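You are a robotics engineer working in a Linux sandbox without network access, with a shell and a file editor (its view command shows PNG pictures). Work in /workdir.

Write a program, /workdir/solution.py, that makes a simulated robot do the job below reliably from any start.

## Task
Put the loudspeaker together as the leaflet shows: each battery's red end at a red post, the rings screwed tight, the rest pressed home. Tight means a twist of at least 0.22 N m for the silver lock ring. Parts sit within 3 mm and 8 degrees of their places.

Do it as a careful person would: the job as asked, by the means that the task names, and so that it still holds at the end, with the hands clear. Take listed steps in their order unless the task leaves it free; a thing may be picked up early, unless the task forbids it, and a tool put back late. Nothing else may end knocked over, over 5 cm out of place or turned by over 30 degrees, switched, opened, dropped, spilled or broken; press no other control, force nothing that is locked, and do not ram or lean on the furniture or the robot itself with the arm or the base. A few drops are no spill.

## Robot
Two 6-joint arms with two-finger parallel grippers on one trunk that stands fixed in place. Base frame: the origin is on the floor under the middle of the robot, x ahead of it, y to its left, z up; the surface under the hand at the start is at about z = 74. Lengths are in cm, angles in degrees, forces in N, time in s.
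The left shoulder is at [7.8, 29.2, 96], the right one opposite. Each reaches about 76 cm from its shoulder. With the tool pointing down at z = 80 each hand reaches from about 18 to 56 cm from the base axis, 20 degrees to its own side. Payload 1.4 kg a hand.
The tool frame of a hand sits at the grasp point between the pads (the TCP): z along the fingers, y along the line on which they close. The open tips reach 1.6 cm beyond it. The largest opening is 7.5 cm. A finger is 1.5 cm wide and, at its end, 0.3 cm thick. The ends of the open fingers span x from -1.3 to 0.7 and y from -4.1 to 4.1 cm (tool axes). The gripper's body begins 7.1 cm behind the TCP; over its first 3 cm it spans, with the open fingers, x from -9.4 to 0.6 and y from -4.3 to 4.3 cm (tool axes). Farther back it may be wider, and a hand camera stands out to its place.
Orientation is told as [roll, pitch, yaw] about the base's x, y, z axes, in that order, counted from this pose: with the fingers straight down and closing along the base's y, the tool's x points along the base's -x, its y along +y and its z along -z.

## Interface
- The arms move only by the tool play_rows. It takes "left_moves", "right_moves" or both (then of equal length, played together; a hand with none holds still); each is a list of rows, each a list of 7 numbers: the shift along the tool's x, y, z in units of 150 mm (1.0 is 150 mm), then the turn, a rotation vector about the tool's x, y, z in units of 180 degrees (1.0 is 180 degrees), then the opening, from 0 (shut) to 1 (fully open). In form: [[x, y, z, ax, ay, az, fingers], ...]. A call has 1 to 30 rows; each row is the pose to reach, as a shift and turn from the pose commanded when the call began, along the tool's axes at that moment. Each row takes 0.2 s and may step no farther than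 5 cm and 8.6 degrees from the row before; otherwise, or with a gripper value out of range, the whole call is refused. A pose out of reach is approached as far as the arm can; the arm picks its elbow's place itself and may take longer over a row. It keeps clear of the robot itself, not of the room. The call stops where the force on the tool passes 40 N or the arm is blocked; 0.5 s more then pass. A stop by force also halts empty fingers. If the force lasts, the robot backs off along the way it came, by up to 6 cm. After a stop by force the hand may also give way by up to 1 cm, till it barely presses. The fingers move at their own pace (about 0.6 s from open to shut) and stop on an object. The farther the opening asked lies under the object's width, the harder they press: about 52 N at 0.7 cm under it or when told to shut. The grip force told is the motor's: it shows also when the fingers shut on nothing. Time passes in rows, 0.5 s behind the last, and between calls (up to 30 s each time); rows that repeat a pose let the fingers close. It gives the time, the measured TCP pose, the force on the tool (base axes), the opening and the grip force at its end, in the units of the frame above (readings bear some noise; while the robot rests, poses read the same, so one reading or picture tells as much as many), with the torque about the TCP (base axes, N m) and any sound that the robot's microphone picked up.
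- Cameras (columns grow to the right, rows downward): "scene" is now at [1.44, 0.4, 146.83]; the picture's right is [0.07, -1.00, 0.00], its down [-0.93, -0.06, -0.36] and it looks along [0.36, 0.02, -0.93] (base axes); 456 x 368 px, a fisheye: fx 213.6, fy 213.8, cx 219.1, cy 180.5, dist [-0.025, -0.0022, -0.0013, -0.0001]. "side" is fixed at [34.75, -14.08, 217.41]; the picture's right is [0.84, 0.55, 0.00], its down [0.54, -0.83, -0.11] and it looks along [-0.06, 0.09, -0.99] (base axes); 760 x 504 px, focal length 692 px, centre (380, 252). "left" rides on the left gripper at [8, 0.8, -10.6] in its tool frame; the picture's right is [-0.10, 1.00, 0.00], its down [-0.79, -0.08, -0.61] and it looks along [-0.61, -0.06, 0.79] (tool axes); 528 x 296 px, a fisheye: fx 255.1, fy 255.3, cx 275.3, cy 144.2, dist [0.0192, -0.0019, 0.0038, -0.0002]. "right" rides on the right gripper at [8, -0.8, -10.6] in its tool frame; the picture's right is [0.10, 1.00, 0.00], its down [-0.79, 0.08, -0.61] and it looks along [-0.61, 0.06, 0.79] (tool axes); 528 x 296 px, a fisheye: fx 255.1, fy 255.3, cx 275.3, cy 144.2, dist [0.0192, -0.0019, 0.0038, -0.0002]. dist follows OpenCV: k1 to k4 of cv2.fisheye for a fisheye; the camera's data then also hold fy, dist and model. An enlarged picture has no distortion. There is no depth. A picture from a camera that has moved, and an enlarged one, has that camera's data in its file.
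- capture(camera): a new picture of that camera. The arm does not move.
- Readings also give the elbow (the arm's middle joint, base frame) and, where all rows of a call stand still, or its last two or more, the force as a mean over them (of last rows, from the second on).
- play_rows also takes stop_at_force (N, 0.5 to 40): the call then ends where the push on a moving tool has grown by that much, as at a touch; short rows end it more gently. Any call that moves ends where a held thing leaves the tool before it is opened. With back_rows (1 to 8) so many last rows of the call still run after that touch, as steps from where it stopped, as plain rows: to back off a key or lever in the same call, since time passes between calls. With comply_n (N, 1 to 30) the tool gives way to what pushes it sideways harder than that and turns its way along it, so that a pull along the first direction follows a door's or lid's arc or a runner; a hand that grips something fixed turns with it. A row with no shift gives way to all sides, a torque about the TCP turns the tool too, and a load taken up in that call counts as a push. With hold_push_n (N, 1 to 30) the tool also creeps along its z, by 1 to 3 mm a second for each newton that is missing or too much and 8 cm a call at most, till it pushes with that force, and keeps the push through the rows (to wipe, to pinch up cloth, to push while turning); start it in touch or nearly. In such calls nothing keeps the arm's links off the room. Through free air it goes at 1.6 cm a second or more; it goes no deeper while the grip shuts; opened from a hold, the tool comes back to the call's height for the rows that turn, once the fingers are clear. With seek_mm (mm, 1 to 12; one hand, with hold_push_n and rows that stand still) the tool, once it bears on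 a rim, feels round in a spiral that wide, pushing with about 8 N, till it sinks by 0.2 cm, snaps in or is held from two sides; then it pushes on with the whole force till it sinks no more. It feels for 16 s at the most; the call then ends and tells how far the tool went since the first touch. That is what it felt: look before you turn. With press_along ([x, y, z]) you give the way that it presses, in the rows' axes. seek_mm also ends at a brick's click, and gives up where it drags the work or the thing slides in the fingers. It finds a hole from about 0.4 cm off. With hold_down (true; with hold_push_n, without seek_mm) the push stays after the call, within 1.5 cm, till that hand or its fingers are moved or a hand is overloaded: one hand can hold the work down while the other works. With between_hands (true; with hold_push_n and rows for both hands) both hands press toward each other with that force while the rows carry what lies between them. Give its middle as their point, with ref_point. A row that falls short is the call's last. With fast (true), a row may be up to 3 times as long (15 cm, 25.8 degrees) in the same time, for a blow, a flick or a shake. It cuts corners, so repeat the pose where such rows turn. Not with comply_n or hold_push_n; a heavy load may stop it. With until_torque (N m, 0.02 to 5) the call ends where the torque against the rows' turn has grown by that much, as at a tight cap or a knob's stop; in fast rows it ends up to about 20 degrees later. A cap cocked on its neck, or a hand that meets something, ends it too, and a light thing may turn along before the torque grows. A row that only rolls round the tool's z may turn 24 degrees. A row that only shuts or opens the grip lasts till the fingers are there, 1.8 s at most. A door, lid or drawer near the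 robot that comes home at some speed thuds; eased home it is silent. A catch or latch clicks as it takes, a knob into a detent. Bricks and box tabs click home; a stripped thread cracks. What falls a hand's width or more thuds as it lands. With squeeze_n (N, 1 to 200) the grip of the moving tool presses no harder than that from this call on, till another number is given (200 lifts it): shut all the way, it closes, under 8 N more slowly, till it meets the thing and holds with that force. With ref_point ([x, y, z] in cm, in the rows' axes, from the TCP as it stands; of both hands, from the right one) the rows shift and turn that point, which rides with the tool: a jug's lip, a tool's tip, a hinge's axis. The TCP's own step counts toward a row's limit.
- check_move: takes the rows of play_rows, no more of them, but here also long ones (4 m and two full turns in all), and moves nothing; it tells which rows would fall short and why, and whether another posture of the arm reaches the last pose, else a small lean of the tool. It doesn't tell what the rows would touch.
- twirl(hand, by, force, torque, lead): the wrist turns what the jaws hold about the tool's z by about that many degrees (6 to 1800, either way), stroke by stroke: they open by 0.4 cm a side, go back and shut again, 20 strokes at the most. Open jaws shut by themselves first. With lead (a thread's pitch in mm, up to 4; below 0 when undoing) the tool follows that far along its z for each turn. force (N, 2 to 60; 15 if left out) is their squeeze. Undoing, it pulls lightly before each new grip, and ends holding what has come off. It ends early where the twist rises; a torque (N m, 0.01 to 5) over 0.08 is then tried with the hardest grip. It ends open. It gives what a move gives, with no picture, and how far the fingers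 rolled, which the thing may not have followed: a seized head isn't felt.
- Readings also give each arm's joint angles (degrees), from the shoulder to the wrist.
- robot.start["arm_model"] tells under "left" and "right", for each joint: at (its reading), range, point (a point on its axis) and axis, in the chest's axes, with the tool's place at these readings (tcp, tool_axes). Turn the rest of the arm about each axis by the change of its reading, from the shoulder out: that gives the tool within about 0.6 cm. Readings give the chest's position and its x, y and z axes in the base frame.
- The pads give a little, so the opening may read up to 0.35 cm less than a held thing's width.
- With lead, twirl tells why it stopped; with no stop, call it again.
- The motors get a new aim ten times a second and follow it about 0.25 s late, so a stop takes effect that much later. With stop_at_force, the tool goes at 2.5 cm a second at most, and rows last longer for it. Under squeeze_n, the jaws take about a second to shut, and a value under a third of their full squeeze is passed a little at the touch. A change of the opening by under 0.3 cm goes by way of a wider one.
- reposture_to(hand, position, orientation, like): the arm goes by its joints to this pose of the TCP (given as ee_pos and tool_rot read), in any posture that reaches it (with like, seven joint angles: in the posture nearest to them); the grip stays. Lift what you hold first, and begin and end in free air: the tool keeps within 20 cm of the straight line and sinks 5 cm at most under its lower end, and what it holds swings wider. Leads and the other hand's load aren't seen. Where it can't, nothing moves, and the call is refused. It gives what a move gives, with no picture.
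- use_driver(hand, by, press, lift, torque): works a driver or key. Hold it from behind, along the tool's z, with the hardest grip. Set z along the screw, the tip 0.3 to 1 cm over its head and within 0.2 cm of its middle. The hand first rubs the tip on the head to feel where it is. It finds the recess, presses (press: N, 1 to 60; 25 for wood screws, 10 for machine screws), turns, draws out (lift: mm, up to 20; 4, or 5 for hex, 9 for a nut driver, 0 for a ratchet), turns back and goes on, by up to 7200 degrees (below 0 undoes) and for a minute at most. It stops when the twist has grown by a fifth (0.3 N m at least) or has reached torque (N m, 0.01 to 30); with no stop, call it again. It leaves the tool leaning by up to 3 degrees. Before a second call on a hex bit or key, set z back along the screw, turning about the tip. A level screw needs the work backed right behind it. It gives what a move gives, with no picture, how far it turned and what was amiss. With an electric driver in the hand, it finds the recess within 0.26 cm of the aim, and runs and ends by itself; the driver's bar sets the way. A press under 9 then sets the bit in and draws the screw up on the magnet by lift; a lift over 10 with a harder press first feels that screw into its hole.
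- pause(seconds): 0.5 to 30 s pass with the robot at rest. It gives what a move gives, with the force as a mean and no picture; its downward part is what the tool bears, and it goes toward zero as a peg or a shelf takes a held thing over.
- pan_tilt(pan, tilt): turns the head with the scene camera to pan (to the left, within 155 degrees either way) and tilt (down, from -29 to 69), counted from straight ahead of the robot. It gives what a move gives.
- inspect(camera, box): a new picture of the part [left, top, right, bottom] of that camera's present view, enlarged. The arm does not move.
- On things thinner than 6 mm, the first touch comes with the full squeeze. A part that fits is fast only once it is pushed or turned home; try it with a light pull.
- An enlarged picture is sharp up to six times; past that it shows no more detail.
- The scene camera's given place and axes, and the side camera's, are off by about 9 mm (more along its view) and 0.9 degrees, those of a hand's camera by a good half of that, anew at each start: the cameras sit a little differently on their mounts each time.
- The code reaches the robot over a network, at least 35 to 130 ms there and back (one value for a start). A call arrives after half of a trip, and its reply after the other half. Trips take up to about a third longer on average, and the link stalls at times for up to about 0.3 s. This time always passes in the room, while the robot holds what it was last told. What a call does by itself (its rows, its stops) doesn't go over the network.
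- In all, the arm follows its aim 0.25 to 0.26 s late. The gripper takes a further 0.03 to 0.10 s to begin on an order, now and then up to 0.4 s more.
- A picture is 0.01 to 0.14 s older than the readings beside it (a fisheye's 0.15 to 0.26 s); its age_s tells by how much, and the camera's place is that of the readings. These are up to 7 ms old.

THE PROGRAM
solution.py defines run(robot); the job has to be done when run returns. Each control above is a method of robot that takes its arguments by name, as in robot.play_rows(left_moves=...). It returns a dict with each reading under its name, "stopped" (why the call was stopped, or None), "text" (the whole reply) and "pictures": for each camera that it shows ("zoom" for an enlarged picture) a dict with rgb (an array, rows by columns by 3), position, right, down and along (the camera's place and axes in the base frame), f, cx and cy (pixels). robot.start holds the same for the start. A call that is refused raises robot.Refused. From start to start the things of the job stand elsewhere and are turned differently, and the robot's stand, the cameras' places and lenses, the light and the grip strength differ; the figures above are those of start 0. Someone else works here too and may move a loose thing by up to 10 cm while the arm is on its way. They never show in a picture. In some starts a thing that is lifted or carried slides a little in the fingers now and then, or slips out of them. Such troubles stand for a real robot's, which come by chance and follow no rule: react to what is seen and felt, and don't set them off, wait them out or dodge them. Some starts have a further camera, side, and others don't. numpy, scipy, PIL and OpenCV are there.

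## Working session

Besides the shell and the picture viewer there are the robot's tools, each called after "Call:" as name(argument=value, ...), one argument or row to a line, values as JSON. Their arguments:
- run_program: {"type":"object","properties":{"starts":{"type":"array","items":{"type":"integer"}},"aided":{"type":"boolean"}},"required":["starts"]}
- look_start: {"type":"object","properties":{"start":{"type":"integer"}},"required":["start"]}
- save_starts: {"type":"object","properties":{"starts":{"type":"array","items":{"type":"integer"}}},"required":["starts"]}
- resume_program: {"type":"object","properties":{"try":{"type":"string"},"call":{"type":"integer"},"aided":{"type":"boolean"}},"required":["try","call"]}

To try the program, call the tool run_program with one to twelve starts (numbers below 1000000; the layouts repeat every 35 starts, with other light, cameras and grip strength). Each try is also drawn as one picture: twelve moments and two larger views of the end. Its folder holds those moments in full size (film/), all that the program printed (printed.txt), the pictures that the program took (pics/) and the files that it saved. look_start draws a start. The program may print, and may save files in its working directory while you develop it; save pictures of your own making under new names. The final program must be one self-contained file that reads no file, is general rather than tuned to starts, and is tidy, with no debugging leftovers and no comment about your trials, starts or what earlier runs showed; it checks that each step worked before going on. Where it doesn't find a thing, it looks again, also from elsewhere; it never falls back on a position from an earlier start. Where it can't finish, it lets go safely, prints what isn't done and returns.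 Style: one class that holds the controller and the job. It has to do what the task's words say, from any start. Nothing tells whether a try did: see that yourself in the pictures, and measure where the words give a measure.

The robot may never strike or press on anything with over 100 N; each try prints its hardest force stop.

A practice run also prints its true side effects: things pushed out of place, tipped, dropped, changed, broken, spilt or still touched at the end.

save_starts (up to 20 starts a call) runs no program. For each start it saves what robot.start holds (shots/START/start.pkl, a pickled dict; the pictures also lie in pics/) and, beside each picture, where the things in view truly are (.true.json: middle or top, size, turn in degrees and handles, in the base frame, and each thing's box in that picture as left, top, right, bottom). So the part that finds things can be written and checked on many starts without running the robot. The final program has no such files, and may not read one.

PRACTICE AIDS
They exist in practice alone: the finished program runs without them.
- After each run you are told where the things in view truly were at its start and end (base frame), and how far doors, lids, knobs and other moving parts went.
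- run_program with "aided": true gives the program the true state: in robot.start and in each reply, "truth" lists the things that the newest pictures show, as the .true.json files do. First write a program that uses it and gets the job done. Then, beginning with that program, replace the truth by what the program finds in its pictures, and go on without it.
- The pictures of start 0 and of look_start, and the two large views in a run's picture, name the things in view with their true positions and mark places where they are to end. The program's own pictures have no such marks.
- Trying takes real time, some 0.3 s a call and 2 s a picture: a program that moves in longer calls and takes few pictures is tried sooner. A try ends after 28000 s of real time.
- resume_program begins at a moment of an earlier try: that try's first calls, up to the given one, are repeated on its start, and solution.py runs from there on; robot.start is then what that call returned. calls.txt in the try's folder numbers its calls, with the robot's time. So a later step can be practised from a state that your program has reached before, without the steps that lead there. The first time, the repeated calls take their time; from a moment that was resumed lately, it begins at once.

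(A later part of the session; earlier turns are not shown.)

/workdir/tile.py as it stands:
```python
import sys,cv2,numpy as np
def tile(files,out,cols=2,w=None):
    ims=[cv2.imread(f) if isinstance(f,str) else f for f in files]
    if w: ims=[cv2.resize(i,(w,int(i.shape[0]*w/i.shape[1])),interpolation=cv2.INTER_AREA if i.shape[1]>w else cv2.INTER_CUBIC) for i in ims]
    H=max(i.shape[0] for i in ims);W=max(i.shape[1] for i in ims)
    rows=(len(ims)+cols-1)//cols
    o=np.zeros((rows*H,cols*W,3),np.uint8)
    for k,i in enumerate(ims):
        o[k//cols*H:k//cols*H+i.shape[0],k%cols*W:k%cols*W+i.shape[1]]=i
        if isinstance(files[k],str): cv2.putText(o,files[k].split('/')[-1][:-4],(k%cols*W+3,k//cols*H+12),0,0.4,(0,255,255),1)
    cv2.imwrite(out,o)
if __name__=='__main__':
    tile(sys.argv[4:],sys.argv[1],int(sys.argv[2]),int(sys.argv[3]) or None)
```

```bash
cd /workdir; cat src/60_handling.py
```

```text
    # ------------------------------------------------------------ choosing grasps

    def stances(self, arm, kind, pose, grasps, spare, lifts=(0,), every=1):
        """For each grasp of a part at a pose: the least cost, and the spun and lifted pose that has it."""
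        spins = PARTS[kind].spins[::every if len(PARTS[kind].spins) > 2 else 1]
        poses = np.array([shift(0, 0, lift) @ pose @ spin for lift in lifts for spin in spins])
        costs = np.full((len(grasps.tools), len(poses)), np.inf)
        downward = grasps.tools[:, :3, 2] @ poses[:, 2, :3].T < -0.5
        level = np.abs(grasps.tools[:, :3, 1] @ poses[:, 2, :3].T) < 0.6
        for width in np.unique(grasps.widths):
            rows, columns = np.nonzero(downward & level & (grasps.widths == width)[:, None])
            if len(rows):
                costs[rows, columns] = stance_cost(arm, self.maps, poses[columns] @ grasps.tools[rows], width, spare)
        costs += np.repeat(np.array(lifts) * 2 + (np.array(lifts) > 0), len(spins))
        return costs.min(1), poses[costs.argmin(1)]

    def seat_ways(self, arm, kind, seat, grasps):
        """For each grasp: what it costs to put the part in its seat, and the pose at which it is let go."""
        lifts = np.unique(np.linspace(0, PARTS[kind].let_go, 4))
        costs, poses = self.stances(arm, kind, seat, grasps, 0.4, lifts)
        crosswise = ((poses @ grasps.tools)[:, :3, 1] @ self.case.pose[:3, 0]) ** 2
        costs = 1.5 * costs + crosswise * shape_of(kind).radius / 2
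        return Record(grasps=grasps, costs=costs, poses=poses, final=np.ones(len(costs), bool))

    def stopovers(self, kind):
        """Poses in which a part can be laid down on free, flat spots of the bench."""
        shape = shape_of(kind)
        top, bottom = widened(self.maps[0], min(shape.radius, 4) + 2), -widened(-self.ground, min(shape.radius, 4) + 0.5)
        spots = PLAN_GRID[::4, ::4].reshape(-1, 3)
        spots = spots[((top - bottom)[cells_of(spots)] < 0.2) & (apply(inverse(self.case.pose), spots)[:, 0] > TABLE_EDGE + 7)]
        spots = np.unique([spots[np.linalg.norm(spots[:, :2] - aim, axis=1).argmin()] for aim in HANDY_SPOTS], axis=0)
        poses = []
        for pose in resting_poses(kind, 30):
            foot = apply(pose, shape.points)[:, 2].min()
            if foot > -2.85:
                poses += [shift(x, y, self.ground[cells_of(np.array([x, y]))] - foot) @ pose for x, y, _ in spots]
        footprints = [cells_of(apply(pose, shape.specks)) for pose in poses]
        return np.array([pose for pose, cells in zip(poses, footprints)
                         if self.maps[4][cells].max() - self.ground[cells].min() < MARGINS[4] + 0.2])

    def stopover_ways(self, arm, thing, stopovers, grasps):
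        """For each stopover and grasp: the cost of picking up, and the cost and pose of putting down.

        A part may be put down tilted about the jaws' axis, and then drops onto its base or its side:
        by a little, or by more if it is flat or lay on its head.
        """
        flat = thing.kind in FLAT_KINDS
        angles = np.array((0, -13, 13, -26, 26, -39, 39)[:7 if thing.pose[2, 2] < -0.6 else 5 if flat else 3])
        swings = np.array([shift(FINGERTIP) @ turn(Y, degrees) @ shift(-FINGERTIP) for degrees in angles])
        rises = flat * 0.75 * shape_of(thing.kind).high[0] * np.abs(np.sin(np.radians(angles)))
        found = [[self.stances(arm, thing.kind, pose, Record(tools=grasps.tools @ swung, widths=grasps.widths), 0.8, [rise], 2)
                  for pose in stopovers] for swung, rise in zip(swings, rises)]
        costs, poses = (np.array([[item[k] for item in row] for row in found]) for k in (0, 1))
        poses = poses @ (grasps.tools @ swings[:, None] @ np.linalg.inv(grasps.tools))[:, None]
        uprightness, at_rest = poses[..., 2, 2], stopovers[:, None, 2, 2]
        topples = np.where(at_rest > 0.9, flat & (uprightness > 0.85), (uprightness < at_rest - 0.2) & (uprightness > -0.44))
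        steep, odd = np.abs(angles)[:, None, None], np.array([[oddness(thing.kind, pose)] for pose in stopovers])
        putting = np.where((steep < 20) | topples, costs + 3 * np.sqrt(steep / 13) + 60 * odd, np.inf)
        best = putting.argmin(0)
        return costs[0], putting.min(0), np.take_along_axis(poses, best[None, ..., None, None], 0)[0]

    def add_detours(self, thing, ways):
        """Lowers the costs in each arm's ways to a seat by laying the part down and gripping it anew."""
        grasps, stopovers = grasps_of(thing.kind), self.stopovers(thing.kind)
        stopovers = stopovers[stopovers[:, 2, 2] > -0.9]
        tables = [self.stopover_ways(arm, thing, stopovers, grasps) for arm in self.arms]
        for _ in range(3):
            onward = np.min([(picking + grasps.costs + way.costs).min(1) for (picking, _, _), way in zip(tables, ways)], 0)
            for (_, putting, poses), way in zip(tables, ways):
                costs = putting + onward[:, None] + DETOUR
                better = np.flatnonzero(costs.min(0) < way.costs)
                way.costs[better], way.final[better] = costs.min(0)[better], False
                way.poses[better] = poses[costs.argmin(0)[better], better]

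    def grasp_plan(self, arm, thing, way):
        """The cheapest grasp with which an arm can pick a part up and take it on its way."""
        grasps, able = way.grasps, np.flatnonzero(np.isfinite(way.costs))
        if not len(able):
            return Record(cost=np.inf)
        picking, picks = self.stances(arm, thing.kind, thing.pose, Record(tools=grasps.tools[able], widths=grasps.widths[able]), 1.2)
        total = picking + (grasps.costs + way.costs)[able]
        best = able[total.argmin()]
        return Record(cost=total.min(), arm=arm, thing=thing, way=way, grasp=grasps.tools[best], width=grasps.widths[best],
                      spin=inverse(thing.pose) @ picks[total.argmin()], place=way.poses[best], final=way.final[best])

    def best_plan(self, thing, ways):
        return min((self.grasp_plan(arm, thing, way) for arm, way in zip(self.arms, ways)), key=lambda plan: plan.cost)

    def fancies(self, grasps, whim):
        """Random extra costs that make other grasps come first after a failure."""
        return np.abs(np.sum(grasps.tools[:, :3, :3] * self.chance.normal(size=(3, 3)), (1, 2))) * whim

    def fetch_plan(self, thing, whim=0.0):
        """The easiest way to get hold of a part at all, in order to lay it down nearer."""
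        self.remap(without=thing)
        stopovers, square, rough = self.stopovers(thing.kind), [], []
        stopovers = stopovers[[oddness(thing.kind, pose) == 0 for pose in stopovers]]
        for arm in self.arms:
            grasps = grasps_of(thing.kind)
            righting = self.stopover_ways(arm, thing, stopovers, grasps)[1].min(0, initial=14)
            square.append(open_way(grasps, righting / 2 + self.fancies(grasps, whim)))
            grasps = rough_grasps(arm, thing)
            rough.append(open_way(grasps, 7 + self.fancies(grasps, whim)))
        return min(self.best_plan(thing, square), self.best_plan(thing, rough), key=lambda plan: plan.cost)

    def choose(self, kind, seat, whim):
        """The best plan for bringing any loose part of a kind to a seat; `whim` varies it after failures."""
        grasps, plans = grasps_of(kind), []
        if not self.loose(kind):
            raise Setback(f'no {kind} is in sight')
        others = [other for name, other in self.steps if name == kind and other is not seat and not self.done(kind, other)]
        for thing in self.loose(kind):
            self.remap(without=thing)
            ways = [self.seat_ways(arm, kind, seat, grasps) for arm in self.arms]
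            for way in ways:
                way.costs += self.fancies(grasps, whim)
            plan = self.best_plan(thing, ways)
            elsewhere = [self.best_plan(thing, [self.seat_ways(arm, kind, other, grasps) for arm in self.arms]).cost
                         for other in others]
            plan.thing, plan.ways, plan.regret = thing, ways, min(plan.cost, 35) - min([*elsewhere, 35])
            plans.append(plan)
        for plan in sorted(plans, key=lambda plan: plan.regret):
            if plan.cost > 2 * DETOUR:
                fetch = self.fetch_plan(plan.thing, whim)
                if not np.isfinite(fetch.cost):
                    continue
                if not fetch.way.grasps.rough:
                    self.add_detours(plan.thing, plan.ways)
                    plan = self.best_plan(plan.thing, plan.ways)
                return plan if plan.cost < fetch.cost + 6 * DETOUR else fetch
            return plan
        self.doubted += [(kind, middle_of(thing)) for thing in self.loose(kind)]
        raise Setback(f'the {kind} cannot be gripped as it lies')

    def shut_off_later(self, thing):
        """Tells whether a part will be much harder to reach once the steps before its own are done."""
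        last = max(index for index, (kind, _) in enumerate(self.steps) if kind == thing.kind)
        built = [new_thing(kind, seat) for kind, seat in self.steps[:last]]
        gone = {kind for kind, _ in self.steps[:last]} - {thing.kind}
        others, costs = [other for other in self.things if other is not thing], []
        for things in others, built + [other for other in others if other.kind not in gone]:
            self.maps = relief(self.ground, things)
            costs.append(min(self.stances(arm, thing.kind, thing.pose, grasps_of(thing.kind), 1.2)[0].min() for arm in self.arms))
        self.remap()
        return costs[1] >= costs[0] + 3.5

    def present_grasp(self, arm):
        return Record(tools=inverse(arm.held.grip)[None], widths=np.array([arm.held.width]))

    # ------------------------------------------------------------ picking up and putting down

    def pick(self, plan):
        """Picks a part up.  Gives the plan as it was revised at close sight, or None if the part needs another."""
        arm, thing = plan.arm, plan.thing
        self.remap()
        self.engage(arm)
        arm.opening = min(plan.width + 2.0, 7.5)
        self.travel(arm, self.raised(arm, thing.pose @ plan.spin @ plan.grasp, 5.0))
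        self.fix_on_thing(arm, thing, anew=True)
        self.remap(without=thing)
        expected, plan = plan.cost, self.grasp_plan(arm, thing, plan.way)
        if plan.cost > expected + DETOUR:
            return None
        self.remap()
        tool = thing.pose @ plan.spin @ plan.grasp
        arm.opening = min(plan.width + 1.2, 7.5)
        self.travel(arm, self.raised(arm, shift(2.4 * way_out(tool)) @ tool, 0))
        self.fix_on_thing(arm, thing)
        tool = thing.pose @ plan.spin @ plan.grasp
        self.settle(arm, self.raised(arm, shift(2.0 * way_out(tool)) @ tool, 0), 0.28, 0.6, 4.0, tries=2)
        self.settle(arm, tool, 0.12, 0.09, 2.0)
        grip = inverse(true_tool(arm)) @ thing.pose @ plan.spin
        self.set_jaws(arm, plan.width + 0.4, plan.width + 0.4, plan.width, 0.0, 0.0, 0.0, squeeze_n=200)
        rough = plan.way.grasps.rough
        if not max(plan.width - 0.6 - 2.5 * rough, 0.15) < arm.width < plan.width + 0.3 + 0.3 * rough:
            self.set_jaws(arm, min(plan.width + 1.2, 7.5))
            raise Setback(f'the grip on the {thing.kind} missed')
        arm.held, thing.width, thing.snapped = thing, arm.width + 0.15 if rough else plan.width, False
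        thing.grip = squared(thing.kind, grip) if rough else shift(0, -(grip @ plan.grasp)[1, 3], 0) @ grip
        self.remap()
        self.withdraw(arm, 2.5)
        self.fix_in_hand(arm)
        return plan

    def release(self, arm):
        thing = arm.held
        thing.pose, thing.grip, thing.spread = true_tool(arm) @ thing.grip, None, covariance(0.25, 5)
        arm.held = None
        self.set_jaws(arm, min(thing.width + 0.5, 7.5))
        self.withdraw(arm, 2.5)

    def put_down(self, arm, pose):
        """Sets the held part down on the bench and sees how it has come to rest."""
        thing = arm.held
        pose = grounded(thing.kind, pose, self.ground)
        tool, points = pose @ inverse(thing.grip), apply(pose, shape_of(thing.kind).points)
        foot = apply(inverse(tool), points[points[:, 2] < points[:, 2].min() + 0.1].mean(0))
        self.sounds = ''
        self.travel(arm, self.raised(arm, tool, 1.5))
        self.settle(arm, shift(0, 0, 1.2) @ tool, 0.3, 0.4, 2.5, foot)
        self.sink(arm, tool, foot, 2.0)
        self.ease(arm)
        self.release(arm)
        thing.pose = grounded(thing.kind, shift(middle_of(thing)) @ nearest_rest(thing.kind, pose), self.ground)
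        thing.spread = covariance((0.5, 0.5, 0.1), (3, 3, 8))
        self.withdraw(arm, 2.0)
        self.fix_on_thing(arm, thing, anew=True)

    def lay_down(self, arm):
        """Puts the held part on a handy spot, the right way up if the arm can."""
        thing, shape = arm.held, shape_of(arm.held.kind)
        self.remap()
        stopovers = self.stopovers(thing.kind)
        _, costs, poses = self.stopover_ways(arm, thing, stopovers, self.present_grasp(arm))
        costs = costs[:, 0] + 100 * np.array([oddness(thing.kind, pose) for pose in stopovers])
        if np.isfinite(costs.min()):
            return self.put_down(arm, poses[costs.argmin(), 0])
        # No rest suits the grip: the part goes down as it hangs from a hand in an easy posture.
        spots = np.unique(np.array([apply(pose, shape.middle) for pose in stopovers]).round(1), axis=0)
        tools = np.vstack([shift(spot + Z) @ ATTITUDES[::7] @ shift(-apply(thing.grip, shape.middle)) for spot in spots])
        self.put_down(arm, tools[stance_cost(arm, self.maps, tools, thing.width, 0.8).argmin()] @ thing.grip)

    # ------------------------------------------------------------ putting in

    def sink(self, arm, goal, point, limit, floor=-np.inf, rim=np.inf, snug=np.inf):
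        """Lets the tool down its line in `goal`, pushing harder, up to a limit, whenever it stalls.

        It ends at a snap, at the height `floor`, or early at a stall over the height `rim`.  Stalled
        between `rim` and `snug`, it wiggles.  Gives the height reached.
        """
        height, force = (apply(true_tool(arm), point) - apply(goal, point))[2], 0.0
        for _ in range(24):
            if self.snap_heard() or force > limit or height < floor + 0.08:
                break
            before, height = height, self.bear(arm, goal, point, force, min(0.4, max(height - floor, 0.1)))
            if before - height < 0.1 and not self.snap_heard():
                if force >= 2 and height > rim:
                    break
                if force >= 2 and height > snug:
                    before, height = height, self.bear(arm, goal, point, force, 0.1, wiggles(0.5 + force / 3))
                if before - height < 0.15:
                    force += 2 + force // 4
        return height

    def observe(self, arm, seat):
        """Measures the kit and checks the grip in one picture."""
        thing, shape = arm.held, shape_of(arm.held.kind)
        target = apply(seat, shape.middle)
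        view = self.hand_view(arm, (target + apply(true_tool(arm) @ thing.grip, shape.middle)) / 2, 12.0)
        fit = self.fit_in_hand(arm, view, False)
        slide, degrees = apart(thing.grip @ shift(shape.middle), fit.pose @ shift(shape.middle))
        if fit.support < 0.5 or slide > 0.12 or degrees * shape.radius > 8:
            self.fix_in_hand(arm)
        self.locate_hand(arm, view, target)

    def insert(self, arm, seat, place):
        """Sets the held part in its seat, or as far in as the fingers can follow it."""
        thing, spec, shape = arm.held, PARTS[arm.held.kind], shape_of(arm.held.kind)
        way = self.seat_ways(arm, thing.kind, seat, self.present_grasp(arm))
        place = way.poses[0] if np.isfinite(way.costs[0]) else place
        lift = max((apply(place, shape.middle) - apply(seat, shape.middle))[2].round(2), 0)
        seat, aside = shift(0, 0, -lift) @ place, np.zeros(3)
        target = apply(seat, shape.middle) * [1, 1, 0] + apply(seat, shape.points)[:, 2].min() * Z
        foot = apply(inverse(seat), target)

        def tool_at(height):
            return shift(aside + height * Z) @ seat @ inverse(thing.grip)

        def offset():
            return apply(true_tool(arm) @ thing.grip, foot) - target

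        self.sounds = ''
        self.travel(arm, self.raised(arm, tool_at(spec.entry), 1.4))
        self.observe(arm, seat)
        for nudge in NUDGES:
            aside += [*nudge, 0]
            for _ in range(3):
                degrees = min(2.0, 9 / shape.radius), min(2.0, 9 / shape.radius), spec.twist
                self.settle(arm, swung_up(arm, tool_at(spec.entry), 0.8), 0.04, 0.4, degrees, apply(thing.grip, foot))
                before = offset()
                self.observe(arm, seat)
                if length((offset() - before) * [1, 1, 0.3]) < 0.07:
                    break
            self.lower(arm, offset()[2] - aside[2] - spec.entry + min(0.45, spec.entry - lift))
            height = self.sink(arm, tool_at(0), apply(thing.grip, foot), spec.push, lift or -np.inf,
                               max(spec.mouth - 0.25, 0.5), spec.snug)
            self.ease(arm)
            thing.snapped = self.snap_heard()
            if thing.snapped:
                return seat
            self.observe(arm, seat)
            if min(offset()[2], height + 0.15) < max(spec.snug, lift + 0.15):
                return seat
            # The height at which the part stalled is known, so it tells the pictures' error along their sight.
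            error = min(offset()[2] - spec.entry, offset()[2] - spec.mouth, key=abs)
            sight = target - (true_tool(arm) @ arm.mount)[:3, 3]
            aside = sight / sight[2] * error * 0.7 * (abs(error) < 0.3)
            self.follow(arm, self.line(arm, tool_at(spec.entry + 1.2), 3.0))
            self.renew_command(arm)
        raise Setback(f'the {thing.kind} does not go in')

    def measure_seated(self, arm, thing, seat):
        """Looks at a part that should be in its seat.  Gives how far it is aside, too high and tilted."""
        shape, point = shape_of(thing.kind), middle_of(thing)
        view = self.hand_view(arm, point, 12.0)
        self.locate_hand(arm, view, point)
        view = self.hand_view(arm, point, shape.radius + 1.0) if shape.radius < 5 else view
        view.pose = true_tool(arm) @ arm.mount
        edges_at = part_edges(thing.kind, seat, [other for other in self.things if other.seated])
        starts = [thing.pose] + [shift(0, 0, height) @ seat for height in (0, 0.35, 0.7)]
        fit = best_fit(view, edges_at, starts, covariance((0.1, 0.1, 0.3), 3), 0.15, shape.middle, seat, 0.7)
        if fit.support < 0.45 and not thing.snapped:
            self.forget(thing)
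            raise Setback(f'the {thing.kind} is not in its place')
        thing.pose = fit.pose
        return deviation(thing.kind, fit.pose, seat)

    # ------------------------------------------------------------ pressing home

    def press_plan(self, arm, pose, spot):
        """The easiest pose in which the fingertips of an arm rest on a spot of a part."""
        tools = ATTITUDES.copy()
        if spot.closing is not None:
            tools = tools[np.abs(tools[:, :3, 1] @ pose[:3, :3] @ spot.closing) > 0.96]
        tools[:, :3, 3] = apply(pose, spot.point) - tools[:, :3, :3] @ FINGERTIP
        costs = stance_cost(arm, self.maps, tools, spot.opening, 0) + np.abs(tools[:, 2, 1]) * 10 * min(spot.opening, 1)
        return Record(cost=costs.min() + 2 * arm.parked, arm=arm, tool=tools[costs.argmin()])

    def hover(self, thing, seat, spot):
        """Brings the handier arm's fingertips over a spot of a part in its seat.  Gives the plan for pressing there."""
        self.remap(without=thing)
        plan = min((self.press_plan(arm, seat, spot) for arm in self.arms), key=lambda plan: plan.cost)
        self.remap()
        if not np.isfinite(plan.cost):
            raise Setback(f'the {thing.kind} cannot be reached in its place')
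        plan.proud = max(deviation(thing.kind, thing.pose, seat)[1], 0)
        self.engage(plan.arm)
        plan.arm.opening = spot.opening
        self.travel(plan.arm, self.raised(plan.arm, plan.tool, plan.proud + 1.5))
        return plan

    def press_home(self, thing, seat, spot):
        """Pushes a part down with the fingertips till it snaps in.  Gives the arm that did it."""
        self.sounds = ''
        plan, point = self.hover(thing, seat, spot), apply(seat, spot.point)
        arm = plan.arm
        self.locate_hand(arm, self.hand_view(arm, point, 12), point)
        self.settle(arm, swung_up(arm, shift(0, 0, plan.proud) @ plan.tool, 0.7), 0.08, 0.35, 3, FINGERTIP)
        self.lower(arm, 1.1)
        self.sink(arm, plan.tool, FINGERTIP, 14, -0.7)
        self.ease(arm)
        thing.snapped |= self.snap_heard()
        self.withdraw(arm, 2.5)
        return arm

    # ------------------------------------------------------------ screwing

    def screw_plan(self, arm, seat):
        """The run of tool poses, clockwise round a ring, with which an arm turns it farthest."""
        grasps, best = grasps_of('ring'), Record(cost=np.inf)
        poses = shift(seat[:3, 3]) @ np.array([turn(Z, degrees) for degrees in range(176, -180, -SCREW_STEP)])
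        for grasp, cost in zip(grasps.tools, grasps.costs):
            if grasp[2, 2] < -0.55 and grasp[2, 0] < 0.05 and apply(grasp, FINGERTIP)[2] > 0.3:
                costs = stance_cost(arm, self.maps, poses @ grasp, 5.6, 1.6)
                for count in range(4, 19):
                    runs = np.convolve(np.minimum(costs, 1e6), np.ones(count) / count, 'valid') + cost + 30 / count
                    if runs.min() + arm.parked < min(best.cost, 1e3):
                        tools = shift(0, 0, 0.2) @ poses[runs.argmin():][:count] @ grasp
                        best = Record(cost=runs.min() + arm.parked, arm=arm, tools=tools)
        return best

    def turn_ring(self, arm, tools, squeeze):
        """One stroke on a ring.  Gives the twist (N m) that the wrist bears at its end."""
        self.settle(arm, tools[0], 0.3, 0.25, 3, tries=1)
        self.set_jaws(arm, 0.0, 0.0, 0.0, 0.0, squeeze_n=squeeze)
        if not 5.0 < arm.width < 5.9:
            raise Setback('the grip on the ring missed')
        self.follow(arm, shift(0, 0, -0.15) @ tools[1:], rest=2, free=False)
        lag = solve_joints(arm.name, arm.command) - arm.joints - lead_of(arm, arm.joints, arm.way)
        self.ease(arm)
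        self.set_jaws(arm, 7.2, 7.2)
        return lag[5] * STIFFNESS[5] / tools[-1][2, 2]

    def screw_tight(self, ring, seat):
        """Turns a ring till it is tight.  The light squeeze slips before the thread is in danger."""
        self.remap(without=ring)
        plan = min((self.screw_plan(arm, seat) for arm in self.arms), key=lambda plan: plan.cost)
        self.remap()
        if not np.isfinite(plan.cost):
            raise Setback('the ring cannot be turned')
        arm, point, twists, squeeze = plan.arm, seat[:3, 3], ring.twists, RING_SQUEEZE
        self.engage(arm)
        arm.opening = 7.2
        for tool in plan.tools[-1], plan.tools[0]:
            self.travel(arm, self.raised(arm, tool, 2.2))
            self.locate_hand(arm, self.hand_view(arm, point, 12), point)
        for stroke in range(8 + 1100 // (SCREW_STEP * (len(plan.tools) - 1))):
            free = np.clip(np.median(twists[:3] or [0]), 0.05, 0.15)
            stiff = bool(twists) and twists[-1] > free + 0.13
            tools = plan.tools[:5] if stiff else plan.tools
            twists.append(self.turn_ring(arm, tools, squeeze))
            if stiff and min(twists[-2:]) > free + TIGHT:
                ring.snapped = True
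                self.withdraw(arm, 2.5)
                return arm
            slips = stiff and twists[-1] > free + 0.13 or stroke * SCREW_STEP * len(tools) > 1100
            if slips and twists[-1] < free + TIGHT:
                squeeze = min(squeeze * 1.2, 22)
            self.follow(arm, tools[::-1], rest=1)
        raise Setback('the ring does not get tight')
```

```bash
cd /workdir; cat dev/debug.py dev/sub.py dev/sum.sh dev/brief.sh dev/t8.py dev/t5.py
```

```text
# ======== development only
import time, pickle, os, traceback, zlib, base64
np.set_printoptions(precision=2, suppress=True, linewidth=250)
DBG = Record(n=0, truth=[], t=0, t0=time.time(), calls=0, cpu=time.process_time(), job=None, last={}, keep=False)
LOGF, JLOG = open('log.txt', 'w'), open('joints.txt', 'w')
_print = print
def say(*a):
    s = ' '.join(map(str, a))
    while '  ' in s: s = s.replace('  ', ' ')
    _print(f'[{DBG.calls} {DBG.t:.0f}s]', s.replace('[ ', '[').replace(' ]', ']'), file=LOGF, flush=True)
def print(*a): say('PRINT', *a)
def deg(six): return np.r_[six[:3], np.degrees(six[3:])]
def attitude(T): return f'lean {np.degrees(np.arcsin(-T[2, 0])):.0f} roll {np.degrees(np.arcsin(T[2, 1])):.0f} yaw {wrap(heading(T[:3, 1]) - 90):.0f}'
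class Spy:
    def __init__(s, robot):
        s.r = robot; s.Refused = robot.Refused; s.start = dict(robot.start)
        if 'left_ee_pos' not in s.start: s.start.update(s.pause(seconds=.5))
    def __getattr__(s, name):
        def call(**k):
            if time.time() - DBG.t0 > CFG.get('limit', 1e9): say('PRINT time limit'); raise SystemExit
            try: r = getattr(s.r, name)(**k)
            except s.Refused as e:
                DBG.calls += 1; say('  !! refused', name, str(e)[:200]); raise
            DBG.calls += 1; DBG.t = r.get('t', DBG.t)
            if 'left_ee_pos' in r: DBG.last = r
            if r.get('truth'): DBG.truth = r['truth']
            for line in r['text'].split('\n'):
                if any(w in line for w in ('heard', 'out of reach', 'stopped')): say('  !!', line[:160])
            return r
        return call
def overlay(view, edges_at, pose, tag):
    im = (255 * (view.image[..., ::-1].clip(0, 255) / 255) ** .7).astype(np.uint8).copy()
    im[view.usable < .5] //= 2
    e = moved_edges(edges_at, pose, view.pose[:3, 3]); keep, px, n, w = project_edges(view, e)
    for u in px[::2]: cv2.circle(im, (int(u[0] * 16), int(u[1] * 16)), 8, (0, 0, 255), -1, cv2.LINE_AA, 4)
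    cv2.putText(im, tag, (3, 14), 0, .5, (0, 255, 255)); return im
_fit = fit_pose; FITS = [[]]
def fit_pose(view, edges_at, *a, **k):
    r = _fit(view, edges_at, *a, **k)
    if len(FITS) > 1: FITS[-1].append((r, view, edges_at))
    return r
def watch(name, text, before=lambda *a, **k: None, picture=False):
    old = getattr(Assembler, name)
    def new(self, *a, **k):
        FITS.append([]); b = before(self, *a, **k); line = ''; out = None
        try:
            out = old(self, *a, **k)
            try: line = text(self, b, out, *a, **k)
            except Exception: line = 'LOGERR ' + traceback.format_exc()[-300:]
            return out
        except Setback as e: line = 'X'; raise
        finally:
            fits = FITS.pop()
            if picture and fits:
                r, view, edges_at = max(fits, key=lambda f: f[0].merit); DBG.n += 1
                line = f'#{DBG.n} sup {r.support:.2f} m {r.merit:.2f}/{len(fits)} ' + line
                cv2.imwrite(f'f{DBG.n:03d}.jpg', overlay(view, edges_at, r.pose, f'{DBG.n} c{DBG.calls} {name} {r.support:.2f}'))
            if line: say(name, line)
    setattr(Assembler, name, new)
def world():
    c = DBG.job.case.pose
    return shift(round((c[0, 3] - 2.2) / 5) * 5 + 2.2, round((c[1, 3] - .2) / 5) * 5 + .2, MAT) @ inverse(c)
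def truth_of(kind, near):
    c = [t for t in DBG.truth if kind in t['name']]; near = apply(world(), near)
    return min(c, key=lambda t: length(np.array(t['centre']) - near)) if c else None
def true_off(kind, near, point=None):
    t = truth_of(kind, near)
    return f"T {np.array(t['centre']) - apply(world(), near if point is None else point)} tilt {t['tilt']} yaw {t['yaw']}" if t else 'T-'
def rel(p): return apply(inverse(DBG.job.case.pose), p).round(1)
def fread(arm): return np.array(DBG.last.get(arm.name + '_ft_force')).round(0)
watch('calibrate_mount', lambda s, b, o, arm, op: f'{arm.name} {arm.mount[:3, 3]}', picture=True)
watch('calibrate', lambda s, b, o, arm: f'{arm.name} {arm.errors[:15]} gains {arm.gains}')
watch('fix_on_kit', lambda s, b, o, arm, *a: f'{arm.name} {"" if o else "FAILED"} jump {deg(motion_between((0, 0, 1.5), b, true_tool(arm)))}', lambda s, arm, *a: true_tool(arm), True)
watch('fix_in_hand', lambda s, b, o, arm: f'{arm.held.kind} w {arm.width} change {deg(motion_between(shape_of(arm.held.kind).middle, b, arm.held.grip))}', lambda s, arm: arm.held.grip, True)
watch('fix_on_thing', lambda s, b, o, arm, t, **k: f'{t.kind} change {deg(motion_between(shape_of(t.kind).middle, b, inverse(true_tool(arm)) @ t.pose))} tilt {angle(t.pose[:3, 2], Z):.0f} {true_off(t.kind, middle_of(t))}',
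      lambda s, arm, t, **k: inverse(true_tool(arm)) @ t.pose, True)
def _obs(s, b, o, arm, seat):
    t = arm.held; m = shape_of(t.kind).middle; pose = true_tool(arm) @ t.grip
    return f'OFF {deg(motion_between(m, seat, pose))} ' + true_off(t.kind, apply(pose, m), apply(seat, m))
watch('observe', _obs, picture=True)
watch('settle', lambda s, b, o, arm, goal, *a, **k: f'{o} err {deg(motion_between(a[3] if len(a) > 3 else (0, 0, 1.5), goal, true_tool(arm)))}')
watch('bear', lambda s, b, o, arm, goal, point, force, *a: f'{force:.0f}N {"SWAY" * (len(a) > 1)} h {o:.2f} off {motion_between(point, goal, true_tool(arm))[:2]} F {fread(arm)}')
def _plan(p): return f'{p.arm.name} cost {p.cost:.1f} w {p.width} {"final" if p.final else "STOPOVER"}{" ROUGH" * p.way.grasps.rough} from {rel(middle_of(p.thing))} tilt {angle(p.thing.pose[:3, 2], Z):.0f} pick {attitude(p.thing.pose @ p.spin @ p.grasp)} place {p.place is not None and attitude(p.place @ p.grasp)}'
watch('choose', lambda s, b, o, *a: _plan(o) + f' cpu {time.process_time() - b:.0f}', lambda *a: time.process_time())
watch('pick', lambda s, b, o, plan: 'None' if o is None else _plan(o))
watch('measure_seated', lambda s, b, o, arm, t, seat: f'{t.kind} {np.array(o)} snapped {t.snapped} {true_off(t.kind, apply(seat, shape_of(t.kind).middle))}', picture=True)
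watch('put_down', lambda s, b, o, arm, pose: f'done at {rel(pose[:3, 3])} tilt {angle(pose[:3, 2], Z):.0f} {attitude(true_tool(arm))}')
watch('renew_command', lambda s, b, o, arm: f'{arm.name} after {b[1]} moved {arm.joints - b[0]}' * bool(np.abs(arm.joints - b[0]).max() > .3), lambda s, arm: (arm.joints.copy(), arm.unchecked))
watch('survey', lambda s, b, o, k: f'{k} {[rel(middle_of(t)) for t in s.loose(k)]} cpu {time.process_time() - b:.0f}', lambda *a: time.process_time())
watch('press_plan', lambda s, b, o, *a: f'{o.arm.name} {o.cost:.1f} {attitude(o.tool)}')
watch('screw_plan', lambda s, b, o, *a: f'{o.arm.name} {o.cost:.1f} n {len(o.tools)} {attitude(o.tools[0])} .. {attitude(o.tools[-1])}' if np.isfinite(o.cost) else 'inf')
def _ring(s, b, o, arm, tools, squeeze):
    c = apply(tools[0], FINGERTIP)
    return f'squeeze {squeeze:.1f} twist {o:.2f} ' + true_off('ring', c, s.case.pose[:3, 3] + [0, 0, 4.75])
watch('turn_ring', _ring)
def _found(s, b, o, *a, **k):
    out = []
    for t in s.things:
        if not t.seated:
            u = truth_of(t.kind, middle_of(t)); d = length(np.array(u['centre']) - apply(world(), middle_of(t))) if u else 99
            if d > .5 or (t.kind != 'battery' and abs(u['tilt'] - angle(t.pose[:3, 2], Z)) > 8): out.append(f'WRONG {t.kind} {rel(middle_of(t))} d {d:.1f} tilt {angle(t.pose[:3, 2], Z):.0f}/{u and u["tilt"]}')
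    return f'missing {[k for k in PARTS if s.missing(k)]} ' + ' | '.join(out) * bool(DBG.truth)
watch('search_bench', _found)
watch('find_case', lambda s, b, o: f'{s.case.pose[:3, 3]} yaw {heading(s.case.pose[:3, 0]):.1f} gains {s.head.gains}', picture=True)
watch('inspect_speaker', lambda s, b, o: f'{o}')
_aim = Assembler.aim
def aim(self, arm, aims, *a, **k):
    b = arm.joints.copy()
    try: return _aim(self, arm, aims, *a, **k)
    finally: _print(DBG.calls, arm.name[0], traceback.extract_stack(limit=2)[0].name, len(aims), 'from', b, 'first', np.array(aims[0]) - b, 'aim', np.array(aims[-1]) - b, 'got', arm.joints - b, 'F', fread(arm), file=JLOG, flush=True)
Assembler.aim = aim
def dump(job, name):
    state = {k: v for k, v in vars(job).items() if k not in ('robot', 'maps')}
    open(name, 'wb').write(zlib.compress(pickle.dumps((DBG.calls, DBG.n, state))))
_fit_part = Assembler.fit_part
def fit_part(self, kind, seat):
    i = [k for k, (_, s) in enumerate(self.steps) if s is seat][0]
    dump(self, f'state{i}.pkl'); say(f'===== STEP {i} {kind} real {time.time() - DBG.t0:.0f} cpu {time.process_time() - DBG.cpu:.0f}')
    if i >= CFG.get('stop', 99): raise SystemExit
    return _fit_part(self, kind, seat)
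Assembler.fit_part = fit_part
CFG = {}
def run(robot):
    spy = Spy(robot)
    try:
        if 'state' in CFG:
            job = Assembler.__new__(Assembler); DBG.calls, DBG.n, state = pickle.loads(zlib.decompress(base64.b64decode(CFG['state'])))
            vars(job).update(state); job.robot = spy; job.remap(); job.prepare = lambda: None; job.note(spy.start)
        else: job = Assembler(spy)
        DBG.job = job
        CFG.get('main', Assembler.assemble)(job)
    except SystemExit: pass
    except Exception: say('CRASH', traceback.format_exc()); _print('CRASH')
    say(f'END real {time.time() - DBG.t0:.0f} cpu {time.process_time() - DBG.cpu:.0f}')
def sub(f,a,b,n=1):
    f='/workdir/'+f; s=open(f).read(); assert a in s,(f,a); open(f,'w').write(s.replace(a,b,n))
def between(f,a,b,new):
    f='/workdir/'+f; s=open(f).read(); i=s.index(a); j=s.index(b,i) if b else len(s); open(f,'w').write(s[:i]+new+s[j:])
#!/bin/sh
# sum.sh RUNPREFIX : one block per start with steps and setbacks
for d in /workdir/runs/$1_*; do echo "## $(basename $d) $(grep -c STEP $d/log.txt) steps $(tail -1 $d/log.txt)"; grep -h "PRINT\|CRASH\|Error\|LOGERR\|WRONG\|missing \['\|refused\|stopped\|pop\|crack\|thud\|STOPOVER" $d/log.txt | grep -v "^\[[0-9]* [0-9]*s\] pick" | sed 's/ [0-9]*s\]/]/; s/PRINT Setback://' | cut -c1-${W:-110} | head -${N:-8}; done
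#!/bin/sh
# brief.sh RUN [from] [to] : condensed log ; X=regex to leave out
f=/workdir/runs/$1/log.txt
awk -v a=${2:-0} -v b=${3:-99999} '/^\[[0-9]/{n=substr($1,2)+0} n>=a && n<=b' $f | grep -v "${X:-fix_on_kit\|calibrate}" | sed 's/ [0-9]*s\]/]/; s/\([ []-*\)0\./\1./g; s/\(settle [0-9]*\) err \[\([^ ]* [^ ]* [^ ]*\).*/\1 \2/' | cut -c1-${W:-150}
exec(open('dev/inhand.py').read())
def job_at(run,i):
    job=Assembler.__new__(Assembler); vars(job).update(state(run,i)); job.remap(); return job
def show(job,th):
    job.remap(without=th)
    for arm in job.arms:
        g=grasps_of(th.kind); c,p=job.stances(arm,th.kind,th.pose,g,1.2); k=(c+g.costs).argmin()
        r=rough_grasps(arm,th); rc=job.stances(arm,th.kind,th.pose,r,1.2)[0] if len(r.tools) else np.array([np.inf])
        print(' ',arm.name,f'{c[k]:.1f}',attitude(p[k]@g.tools[k]),'rough',len(r.tools),f'{rc.min():.1f}','base',arm.errors[BASE],'e3',arm.errors[2].round(1))
if __name__=='__main__' and len(sys.argv)>3:
    job=job_at(sys.argv[1],int(sys.argv[2]))
    for th in job.loose(sys.argv[3]): print(middle_of(th),job.case.pose[:3,3],job.ground[cells_of(middle_of(th))]); show(job,th)
# plans (with early fetch and detours) for every step of some starts, from true poses
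exec(open('dev/off.py').read())
def put(job,arm,pose):
    t=arm.held; t.pose=grounded(t.kind,shift(apply(pose,shape_of(t.kind).middle))@nearest_rest(t.kind,pose),job.ground)
    job.txt+=f'>({angle(pose[:3,2],Z):.0f}@{middle_of(t)[0]:.0f},{middle_of(t)[1]:.0f})'; t.grip=None; arm.held=None
def pick(job,p):
    t=p.thing; g=inverse(p.grasp); job.txt+=f' {t.kind[:4]*(p.place is None)}{p.arm.name[0]}{p.cost:.0f}'+('R '+attitude(t.pose@p.spin@p.grasp)+f' w{p.width}')*p.way.grasps.rough
    t.grip=squared(t.kind,g) if p.way.grasps.rough else g; t.width=p.width; p.arm.held=t; return p
Assembler.put_down=put; Assembler.pick=pick
for s in map(int,sys.argv[1:]):
    job=offline(s); job.txt=''; t0=time.time()
    job.fetch_early(); out=[job.txt+f' [{time.time()-t0:.0f}s]']
    for kind,seat in job.steps:
        t0=time.time(); job.txt=kind[:4]
        try:
            for k in range(5):
                p=job.pick(job.choose(kind,seat,0)); t=p.thing
                if p.final: break
                job.lay_down(p.arm) if p.place is None else job.put_down(p.arm,p.place)
        except Setback as e: job.txt+=' FAIL'; t=job.loose(kind)[0]
        t.seated=True; t.pose=seat; t.grip=None
        if '>' in job.txt or 'FAIL' in job.txt or p.cost>17: out.append(job.txt+(f' [{time.time()-t0:.0f}s]' if time.time()-t0>6 else ''))
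    print(s,round(job.case.pose[0,3]),' | '.join(out),flush=True)
```

```bash
cd /workdir; mkdir -p dev/old/src_017 && cp src/* dev/old/src_017/; echo "CFG.update(limit=5700)" > dev/cfg.py; cat dev/off.py dev/inhand.py dev/phase.py; grep -h turn_ring runs/017_start12/log.txt | head -30 | cut -c1-120; grep -n "drive" runs/017_start12/joints.txt | sed -n 200,203p
```

```text
import pickle,json,time,sys,glob
for f in sorted(glob.glob('/workdir/src/[1-8]*.py')):
    pass
exec(compile(''.join(open(f).read() for f in sorted(glob.glob('/workdir/src/*.py'))),'solution.py','exec'))
np.set_printoptions(precision=2,suppress=True,linewidth=170)
sys.path.insert(0,'/workdir')
from tile import tile
def from_truth(t,K):
    kind=t['name'].split()[-1]; s=shape_of(kind); c=np.array(t['centre'])
    if kind=='battery': R=turn(Z,t['yaw'])@turn(Y,90)
    elif kind in('board','baffle'): R=turn(Z,t['yaw']+90)
    else:
        R=turn(Z,t['yaw']+90*(kind=='bumper')); d=c-K; out=np.array([np.sign(d[0]+7),0,0]) if abs(d[0]+7)-14.5>abs(d[1])-30 else np.array([0,np.sign(d[1]),0])
        R=R@turn(X,t['tilt']) if kind=='bumper' and t['tilt']>60 else turn(np.cross(Z,out),t['tilt'])@R
    return new_thing(kind,shift(c)@R@shift(-s.middle),covariance(.3,3))
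def attitude(T): return f'lean {np.degrees(np.arcsin(-T[2, 0])):.0f} roll {np.degrees(np.arcsin(T[2, 1])):.0f} yaw {wrap(heading(T[:3, 1]) - 90):.0f}'
def truths(s):
    th={}
    for f in glob.glob(f'/workdir/shots/{s}/pics/*.true.json'):
        for t in json.load(open(f))['things']: th[(t['name'],tuple(t['centre']))]=t
    return list(th.values())
def offline(s):
    job=Assembler(Record(start=pickle.load(open(f'/workdir/shots/{s}/start.pkl','rb')))); T=truths(s)
    b=[t['centre'] for t in T if 'board' in t['name']][0]; K=np.array((b[0]+17.8,b[1],MAT)); job.things=[from_truth(t,K) for t in T]
    job.case=new_thing('case',shift(K)); job.things.append(job.case); job.ground=ground_map(shift(K),shift(K+[15,0,0]))
    job.steps=[(kind,shift(K)@seat) for kind,spec in PARTS.items() for seat in spec.seats]
    for t in job.things[:-1]: t.pose=grounded(t.kind,t.pose,job.resting_heights())
    return job
def draw(view,items,s=1.5,gamma=.7,text=''):
    im=cv2.resize((255*(view.image[...,::-1].clip(0,255)/255)**gamma).astype(np.uint8),None,fx=s,fy=s,interpolation=cv2.INTER_CUBIC)
    for k,(edges_at,pose) in enumerate(items):
        e=moved_edges(edges_at,pose,view.pose[:3,3]); keep,px,n,w=project_edges(view,e)
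        for u in (px+.5)*s-.5: cv2.circle(im,(int(u[0]*16),int(u[1]*16)),8,[(0,0,255),(0,255,0),(255,0,255),(0,255,255)][k%4],-1,cv2.LINE_AA,4)
    cv2.putText(im,text,(3,14),0,.5,(0,255,255))
    return im
exec(open('dev/off.py').read())
import zlib
def state(run,i):
    return pickle.loads(zlib.decompress(open(f'runs/{run}/state{i}.pkl','rb').read()))[2]
def shots(run,word,kind):
    calls=[int(l.split()[0]) for l in open(f'runs/{run}/calls.txt') if 'inspect' in l]; files=sorted(glob.glob(f'runs/{run}/pics/*_zoom.json'),key=lambda f:int(f.split('/')[-1].split('_')[0]))
    F=dict(zip(calls,files)); st=state(run,1); hand=None
    for l in open(f'runs/{run}/log.txt'):
        if '] choose ' in l: hand=l.split()[3]
        if word in l and f' {kind} ' in l and int(l.split()[0][1:]) in F:
            f=F[int(l.split()[0][1:])]; p=json.load(open(f)); p['rgb']=cv2.imread(f[:-4]+'png')[...,::-1]
            arm=st['arms'][hand=='right']; v=seen_from(view_of(p),arm.mount); v.image*=arm.gains
            w=float(l.split(' w ')[1].split()[0]); mask_convex(v,gripper_pieces(w),3); yield v,l
def compare(kind,models,guesses,runs):
    S=[build_shape(m,.1) for m in models]; ims=[]
    for run in runs:
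        for v,l in shots(run,'fix_in_hand',kind):
            E=edge_source([(S[0],np.eye(4))],backdrop=AIR); m=S[0].middle
            st=search_pose(v,E,guesses,m,S[0].radius,2.0,.06)[:4]
            f0=max((best_fit(v,E,[p],covariance(1,10),.2,m,p) for p in st),key=lambda f:f.support); out=f'{run[4:]} {apply(f0.pose,m)}'
            sight=unit(apply(f0.pose,m)-v.pose[:3,3])
            for s in S:
                E=edge_source([(s,np.eye(4))],backdrop=AIR); f=best_fit(v,E,[f0.pose],covariance(1,10),.15,m,f0.pose,.99)
                d=apply(f.pose,m)-apply(f0.pose,m); out+=f' | {f.support:.2f} far {d@sight:.2f} side {length(d-sight*(d@sight)):.2f}'
            print(out); ims.append(draw(v,[(E,f.pose)],1))
    return ims
import glob,re,sys,collections
R=collections.defaultdict(collections.Counter)
for f in glob.glob(f'runs/{sys.argv[1]}_*/log.txt'):
    seq=[]; mode='ins'; snap=False; kind='-'
    for l in open(f):
        w=l.split()
        if len(w)<3: continue
        if 'STEP' in l: kind=w[5]
        if w[2]=='pick': mode='ins'
        if w[2]=='press_plan': mode='prs'
        if 'heard: snap' in l: snap=True
        if w[2]=='bear' and w[3]!='X': seq.append((w[3],'SWAY' in l,float(l.split(' h ')[1].split()[0]))); continue
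        if seq and w[2] not in('!!','bear'):
            drops=[(a[2]-b[2],b) for a,b in zip(seq,seq[1:]) if a[2]-b[2]>.15]
            hi=max((int(b[0][:-1]) for d,b in drops),default=0); sw=any(b[1] for d,b in drops)
            R[kind,mode][(f'snap@{seq[-1][0]}{"s"*(sw or seq[-1][1])}' if snap else f'no(h{seq[-1][2]:.1f})')]+=1; seq=[]; snap=False
for k in sorted(R): print(*k,' '.join(f'{a}:{n}' for a,n in sorted(R[k].items())))
[536 1037s] turn_ring squeeze 13.0 twist 0.08 T [0. 7.1 0.25] tilt 0 yaw 105.0
[541 1052s] turn_ring squeeze 13.0 twist 0.07 T [0. 7.1 0.25] tilt 0 yaw -31.0
[546 1067s] turn_ring squeeze 13.0 twist 0.04 T [0. 7.1 0.15] tilt 0 yaw -167.0
[551 1082s] turn_ring squeeze 13.0 twist 0.07 T [0. 7.1 0.05] tilt 0 yaw 57.0
[556 1097s] turn_ring squeeze 13.0 twist 0.07 T [0. 7.1 0.05] tilt 0 yaw -79.0
[561 1112s] turn_ring squeeze 13.0 twist 0.27 T [0. 7.2 -0.05] tilt 0 yaw -132.0
[566 1124s] turn_ring squeeze 13.0 twist 0.15 T [0. 7.2 -0.05] tilt 0 yaw -132.0
[571 1137s] turn_ring squeeze 13.0 twist 0.20 T [0. 7.2 -0.05] tilt 0 yaw -133.0
[576 1152s] turn_ring squeeze 13.0 twist 0.21 T [0. 7.2 -0.05] tilt 0 yaw -133.0
[581 1164s] turn_ring squeeze 15.6 twist 0.18 T [0. 7.2 -0.05] tilt 0 yaw -134.0
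[586 1176s] turn_ring squeeze 15.6 twist 0.16 T [0. 7.1 -0.05] tilt 0 yaw -134.0
[591 1191s] turn_ring squeeze 18.7 twist 0.21 T [0. 7.2 -0.05] tilt 0 yaw -134.0
[596 1204s] turn_ring squeeze 22.0 twist 0.25 T [0. 7.2 -0.05] tilt 0 yaw -134.0
[601 1213s] turn_ring squeeze 22.0 twist 0.45 T [0. 7.2 -0.05] tilt 0 yaw -134.0
[606 1223s] turn_ring squeeze 22.0 twist 0.36 T [0. 7.2 -0.05] tilt 0 yaw -135.0
[662 1344s] turn_ring squeeze 13.0 twist 0.04 T [0. -7. 0.25] tilt 0 yaw -98.0
[667 1359s] turn_ring squeeze 13.0 twist 0.10 T [0. -7. 0.25] tilt 0 yaw 127.0
[672 1375s] turn_ring squeeze 13.0 twist 0.08 T [0. -7. 0.15] tilt 0 yaw -8.0
[677 1390s] turn_ring squeeze 13.0 twist 0.08 T [0.1 -7. 0.05] tilt 0 yaw -144.0
[682 1406s] turn_ring squeeze 13.0 twist 0.08 T [0.1 -7. 0.05] tilt 0 yaw 81.0
[687 1421s] turn_ring squeeze 13.0 twist 0.24 T [0.1 -7. -0.05] tilt 0 yaw 27.0
[692 1434s] turn_ring squeeze 13.0 twist 0.20 T [0.1 -7. -0.05] tilt 0 yaw 27.0
[697 1446s] turn_ring squeeze 13.0 twist 0.30 T [0.1 -7. -0.05] tilt 0 yaw 27.0
[702 1458s] turn_ring squeeze 13.0 twist 0.22 T [0.1 -7. -0.05] tilt 0 yaw 26.0
[707 1468s] turn_ring squeeze 15.6 twist 0.20 T [0.1 -7. -0.05] tilt 0 yaw 26.0
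[712 1480s] turn_ring squeeze 15.6 twist 0.24 T [0.1 -7. -0.05] tilt 0 yaw 26.0
[718 1494s] turn_ring squeeze 18.7 twist 0.27 T [0. -7. -0.05] tilt 0 yaw 26.0
[723 1504s] turn_ring squeeze 22.0 twist 0.29 T [0. -7. -0.05] tilt 0 yaw 25.0
[728 1514s] turn_ring squeeze 22.0 twist 0.29 T [0. -7. -0.05] tilt 0 yaw 25.0
[733 1524s] turn_ring squeeze 22.0 twist 0.31 T [0. -7. -0.05] tilt 0 yaw 24.0
412:749 r drive 8 from [ 35.81  50.12 -32.1  -30.71 -12.1  -66.8 ] first [-0.57  2.52 -1.1  -0.63  1.44  3.87] aim [-1.42  0.48  2.12 -3.79  4.55 14.74] got [-1.24  2.28  1.71 -3.08  3.89 14.41] F [ 8.  6. -2.]
413:752 r drive 36 from [ 34.57  52.4  -30.38 -33.78  -8.21 -52.4 ] first [ 0.33 -1.52 -3.96  4.34 -0.73 -0.85] aim [  1.33  -0.65  -2.32   6.84  21.96 133.98] got [  1.3    1.23  -3.87   7.82  21.2  133.39] F [8. 6. 0.]
414:754 r drive 6 from [ 35.87  53.63 -34.26 -25.97  12.99  80.99] first [ 0.33 -1.5   2.3  -2.36  0.75  0.64] aim [ 0.66 -1.54  6.13 -6.7   0.94  0.93] got [ 0.27  0.39  5.37 -6.23  0.32  0.2 ] F [10.  7. -0.]
416:757 r drive 6 from [ 36.19  53.95 -28.83 -31.96  13.3   81.31] first [ 0.39 -2.08  1.46 -2.51 -0.88 -8.57] aim [ -0.34  -2.96   3.25  -7.89  -3.09 -32.74] got [ -0.3   -1.26   2.43  -7.34  -2.3  -31.41] F [9. 7. 0.]
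```

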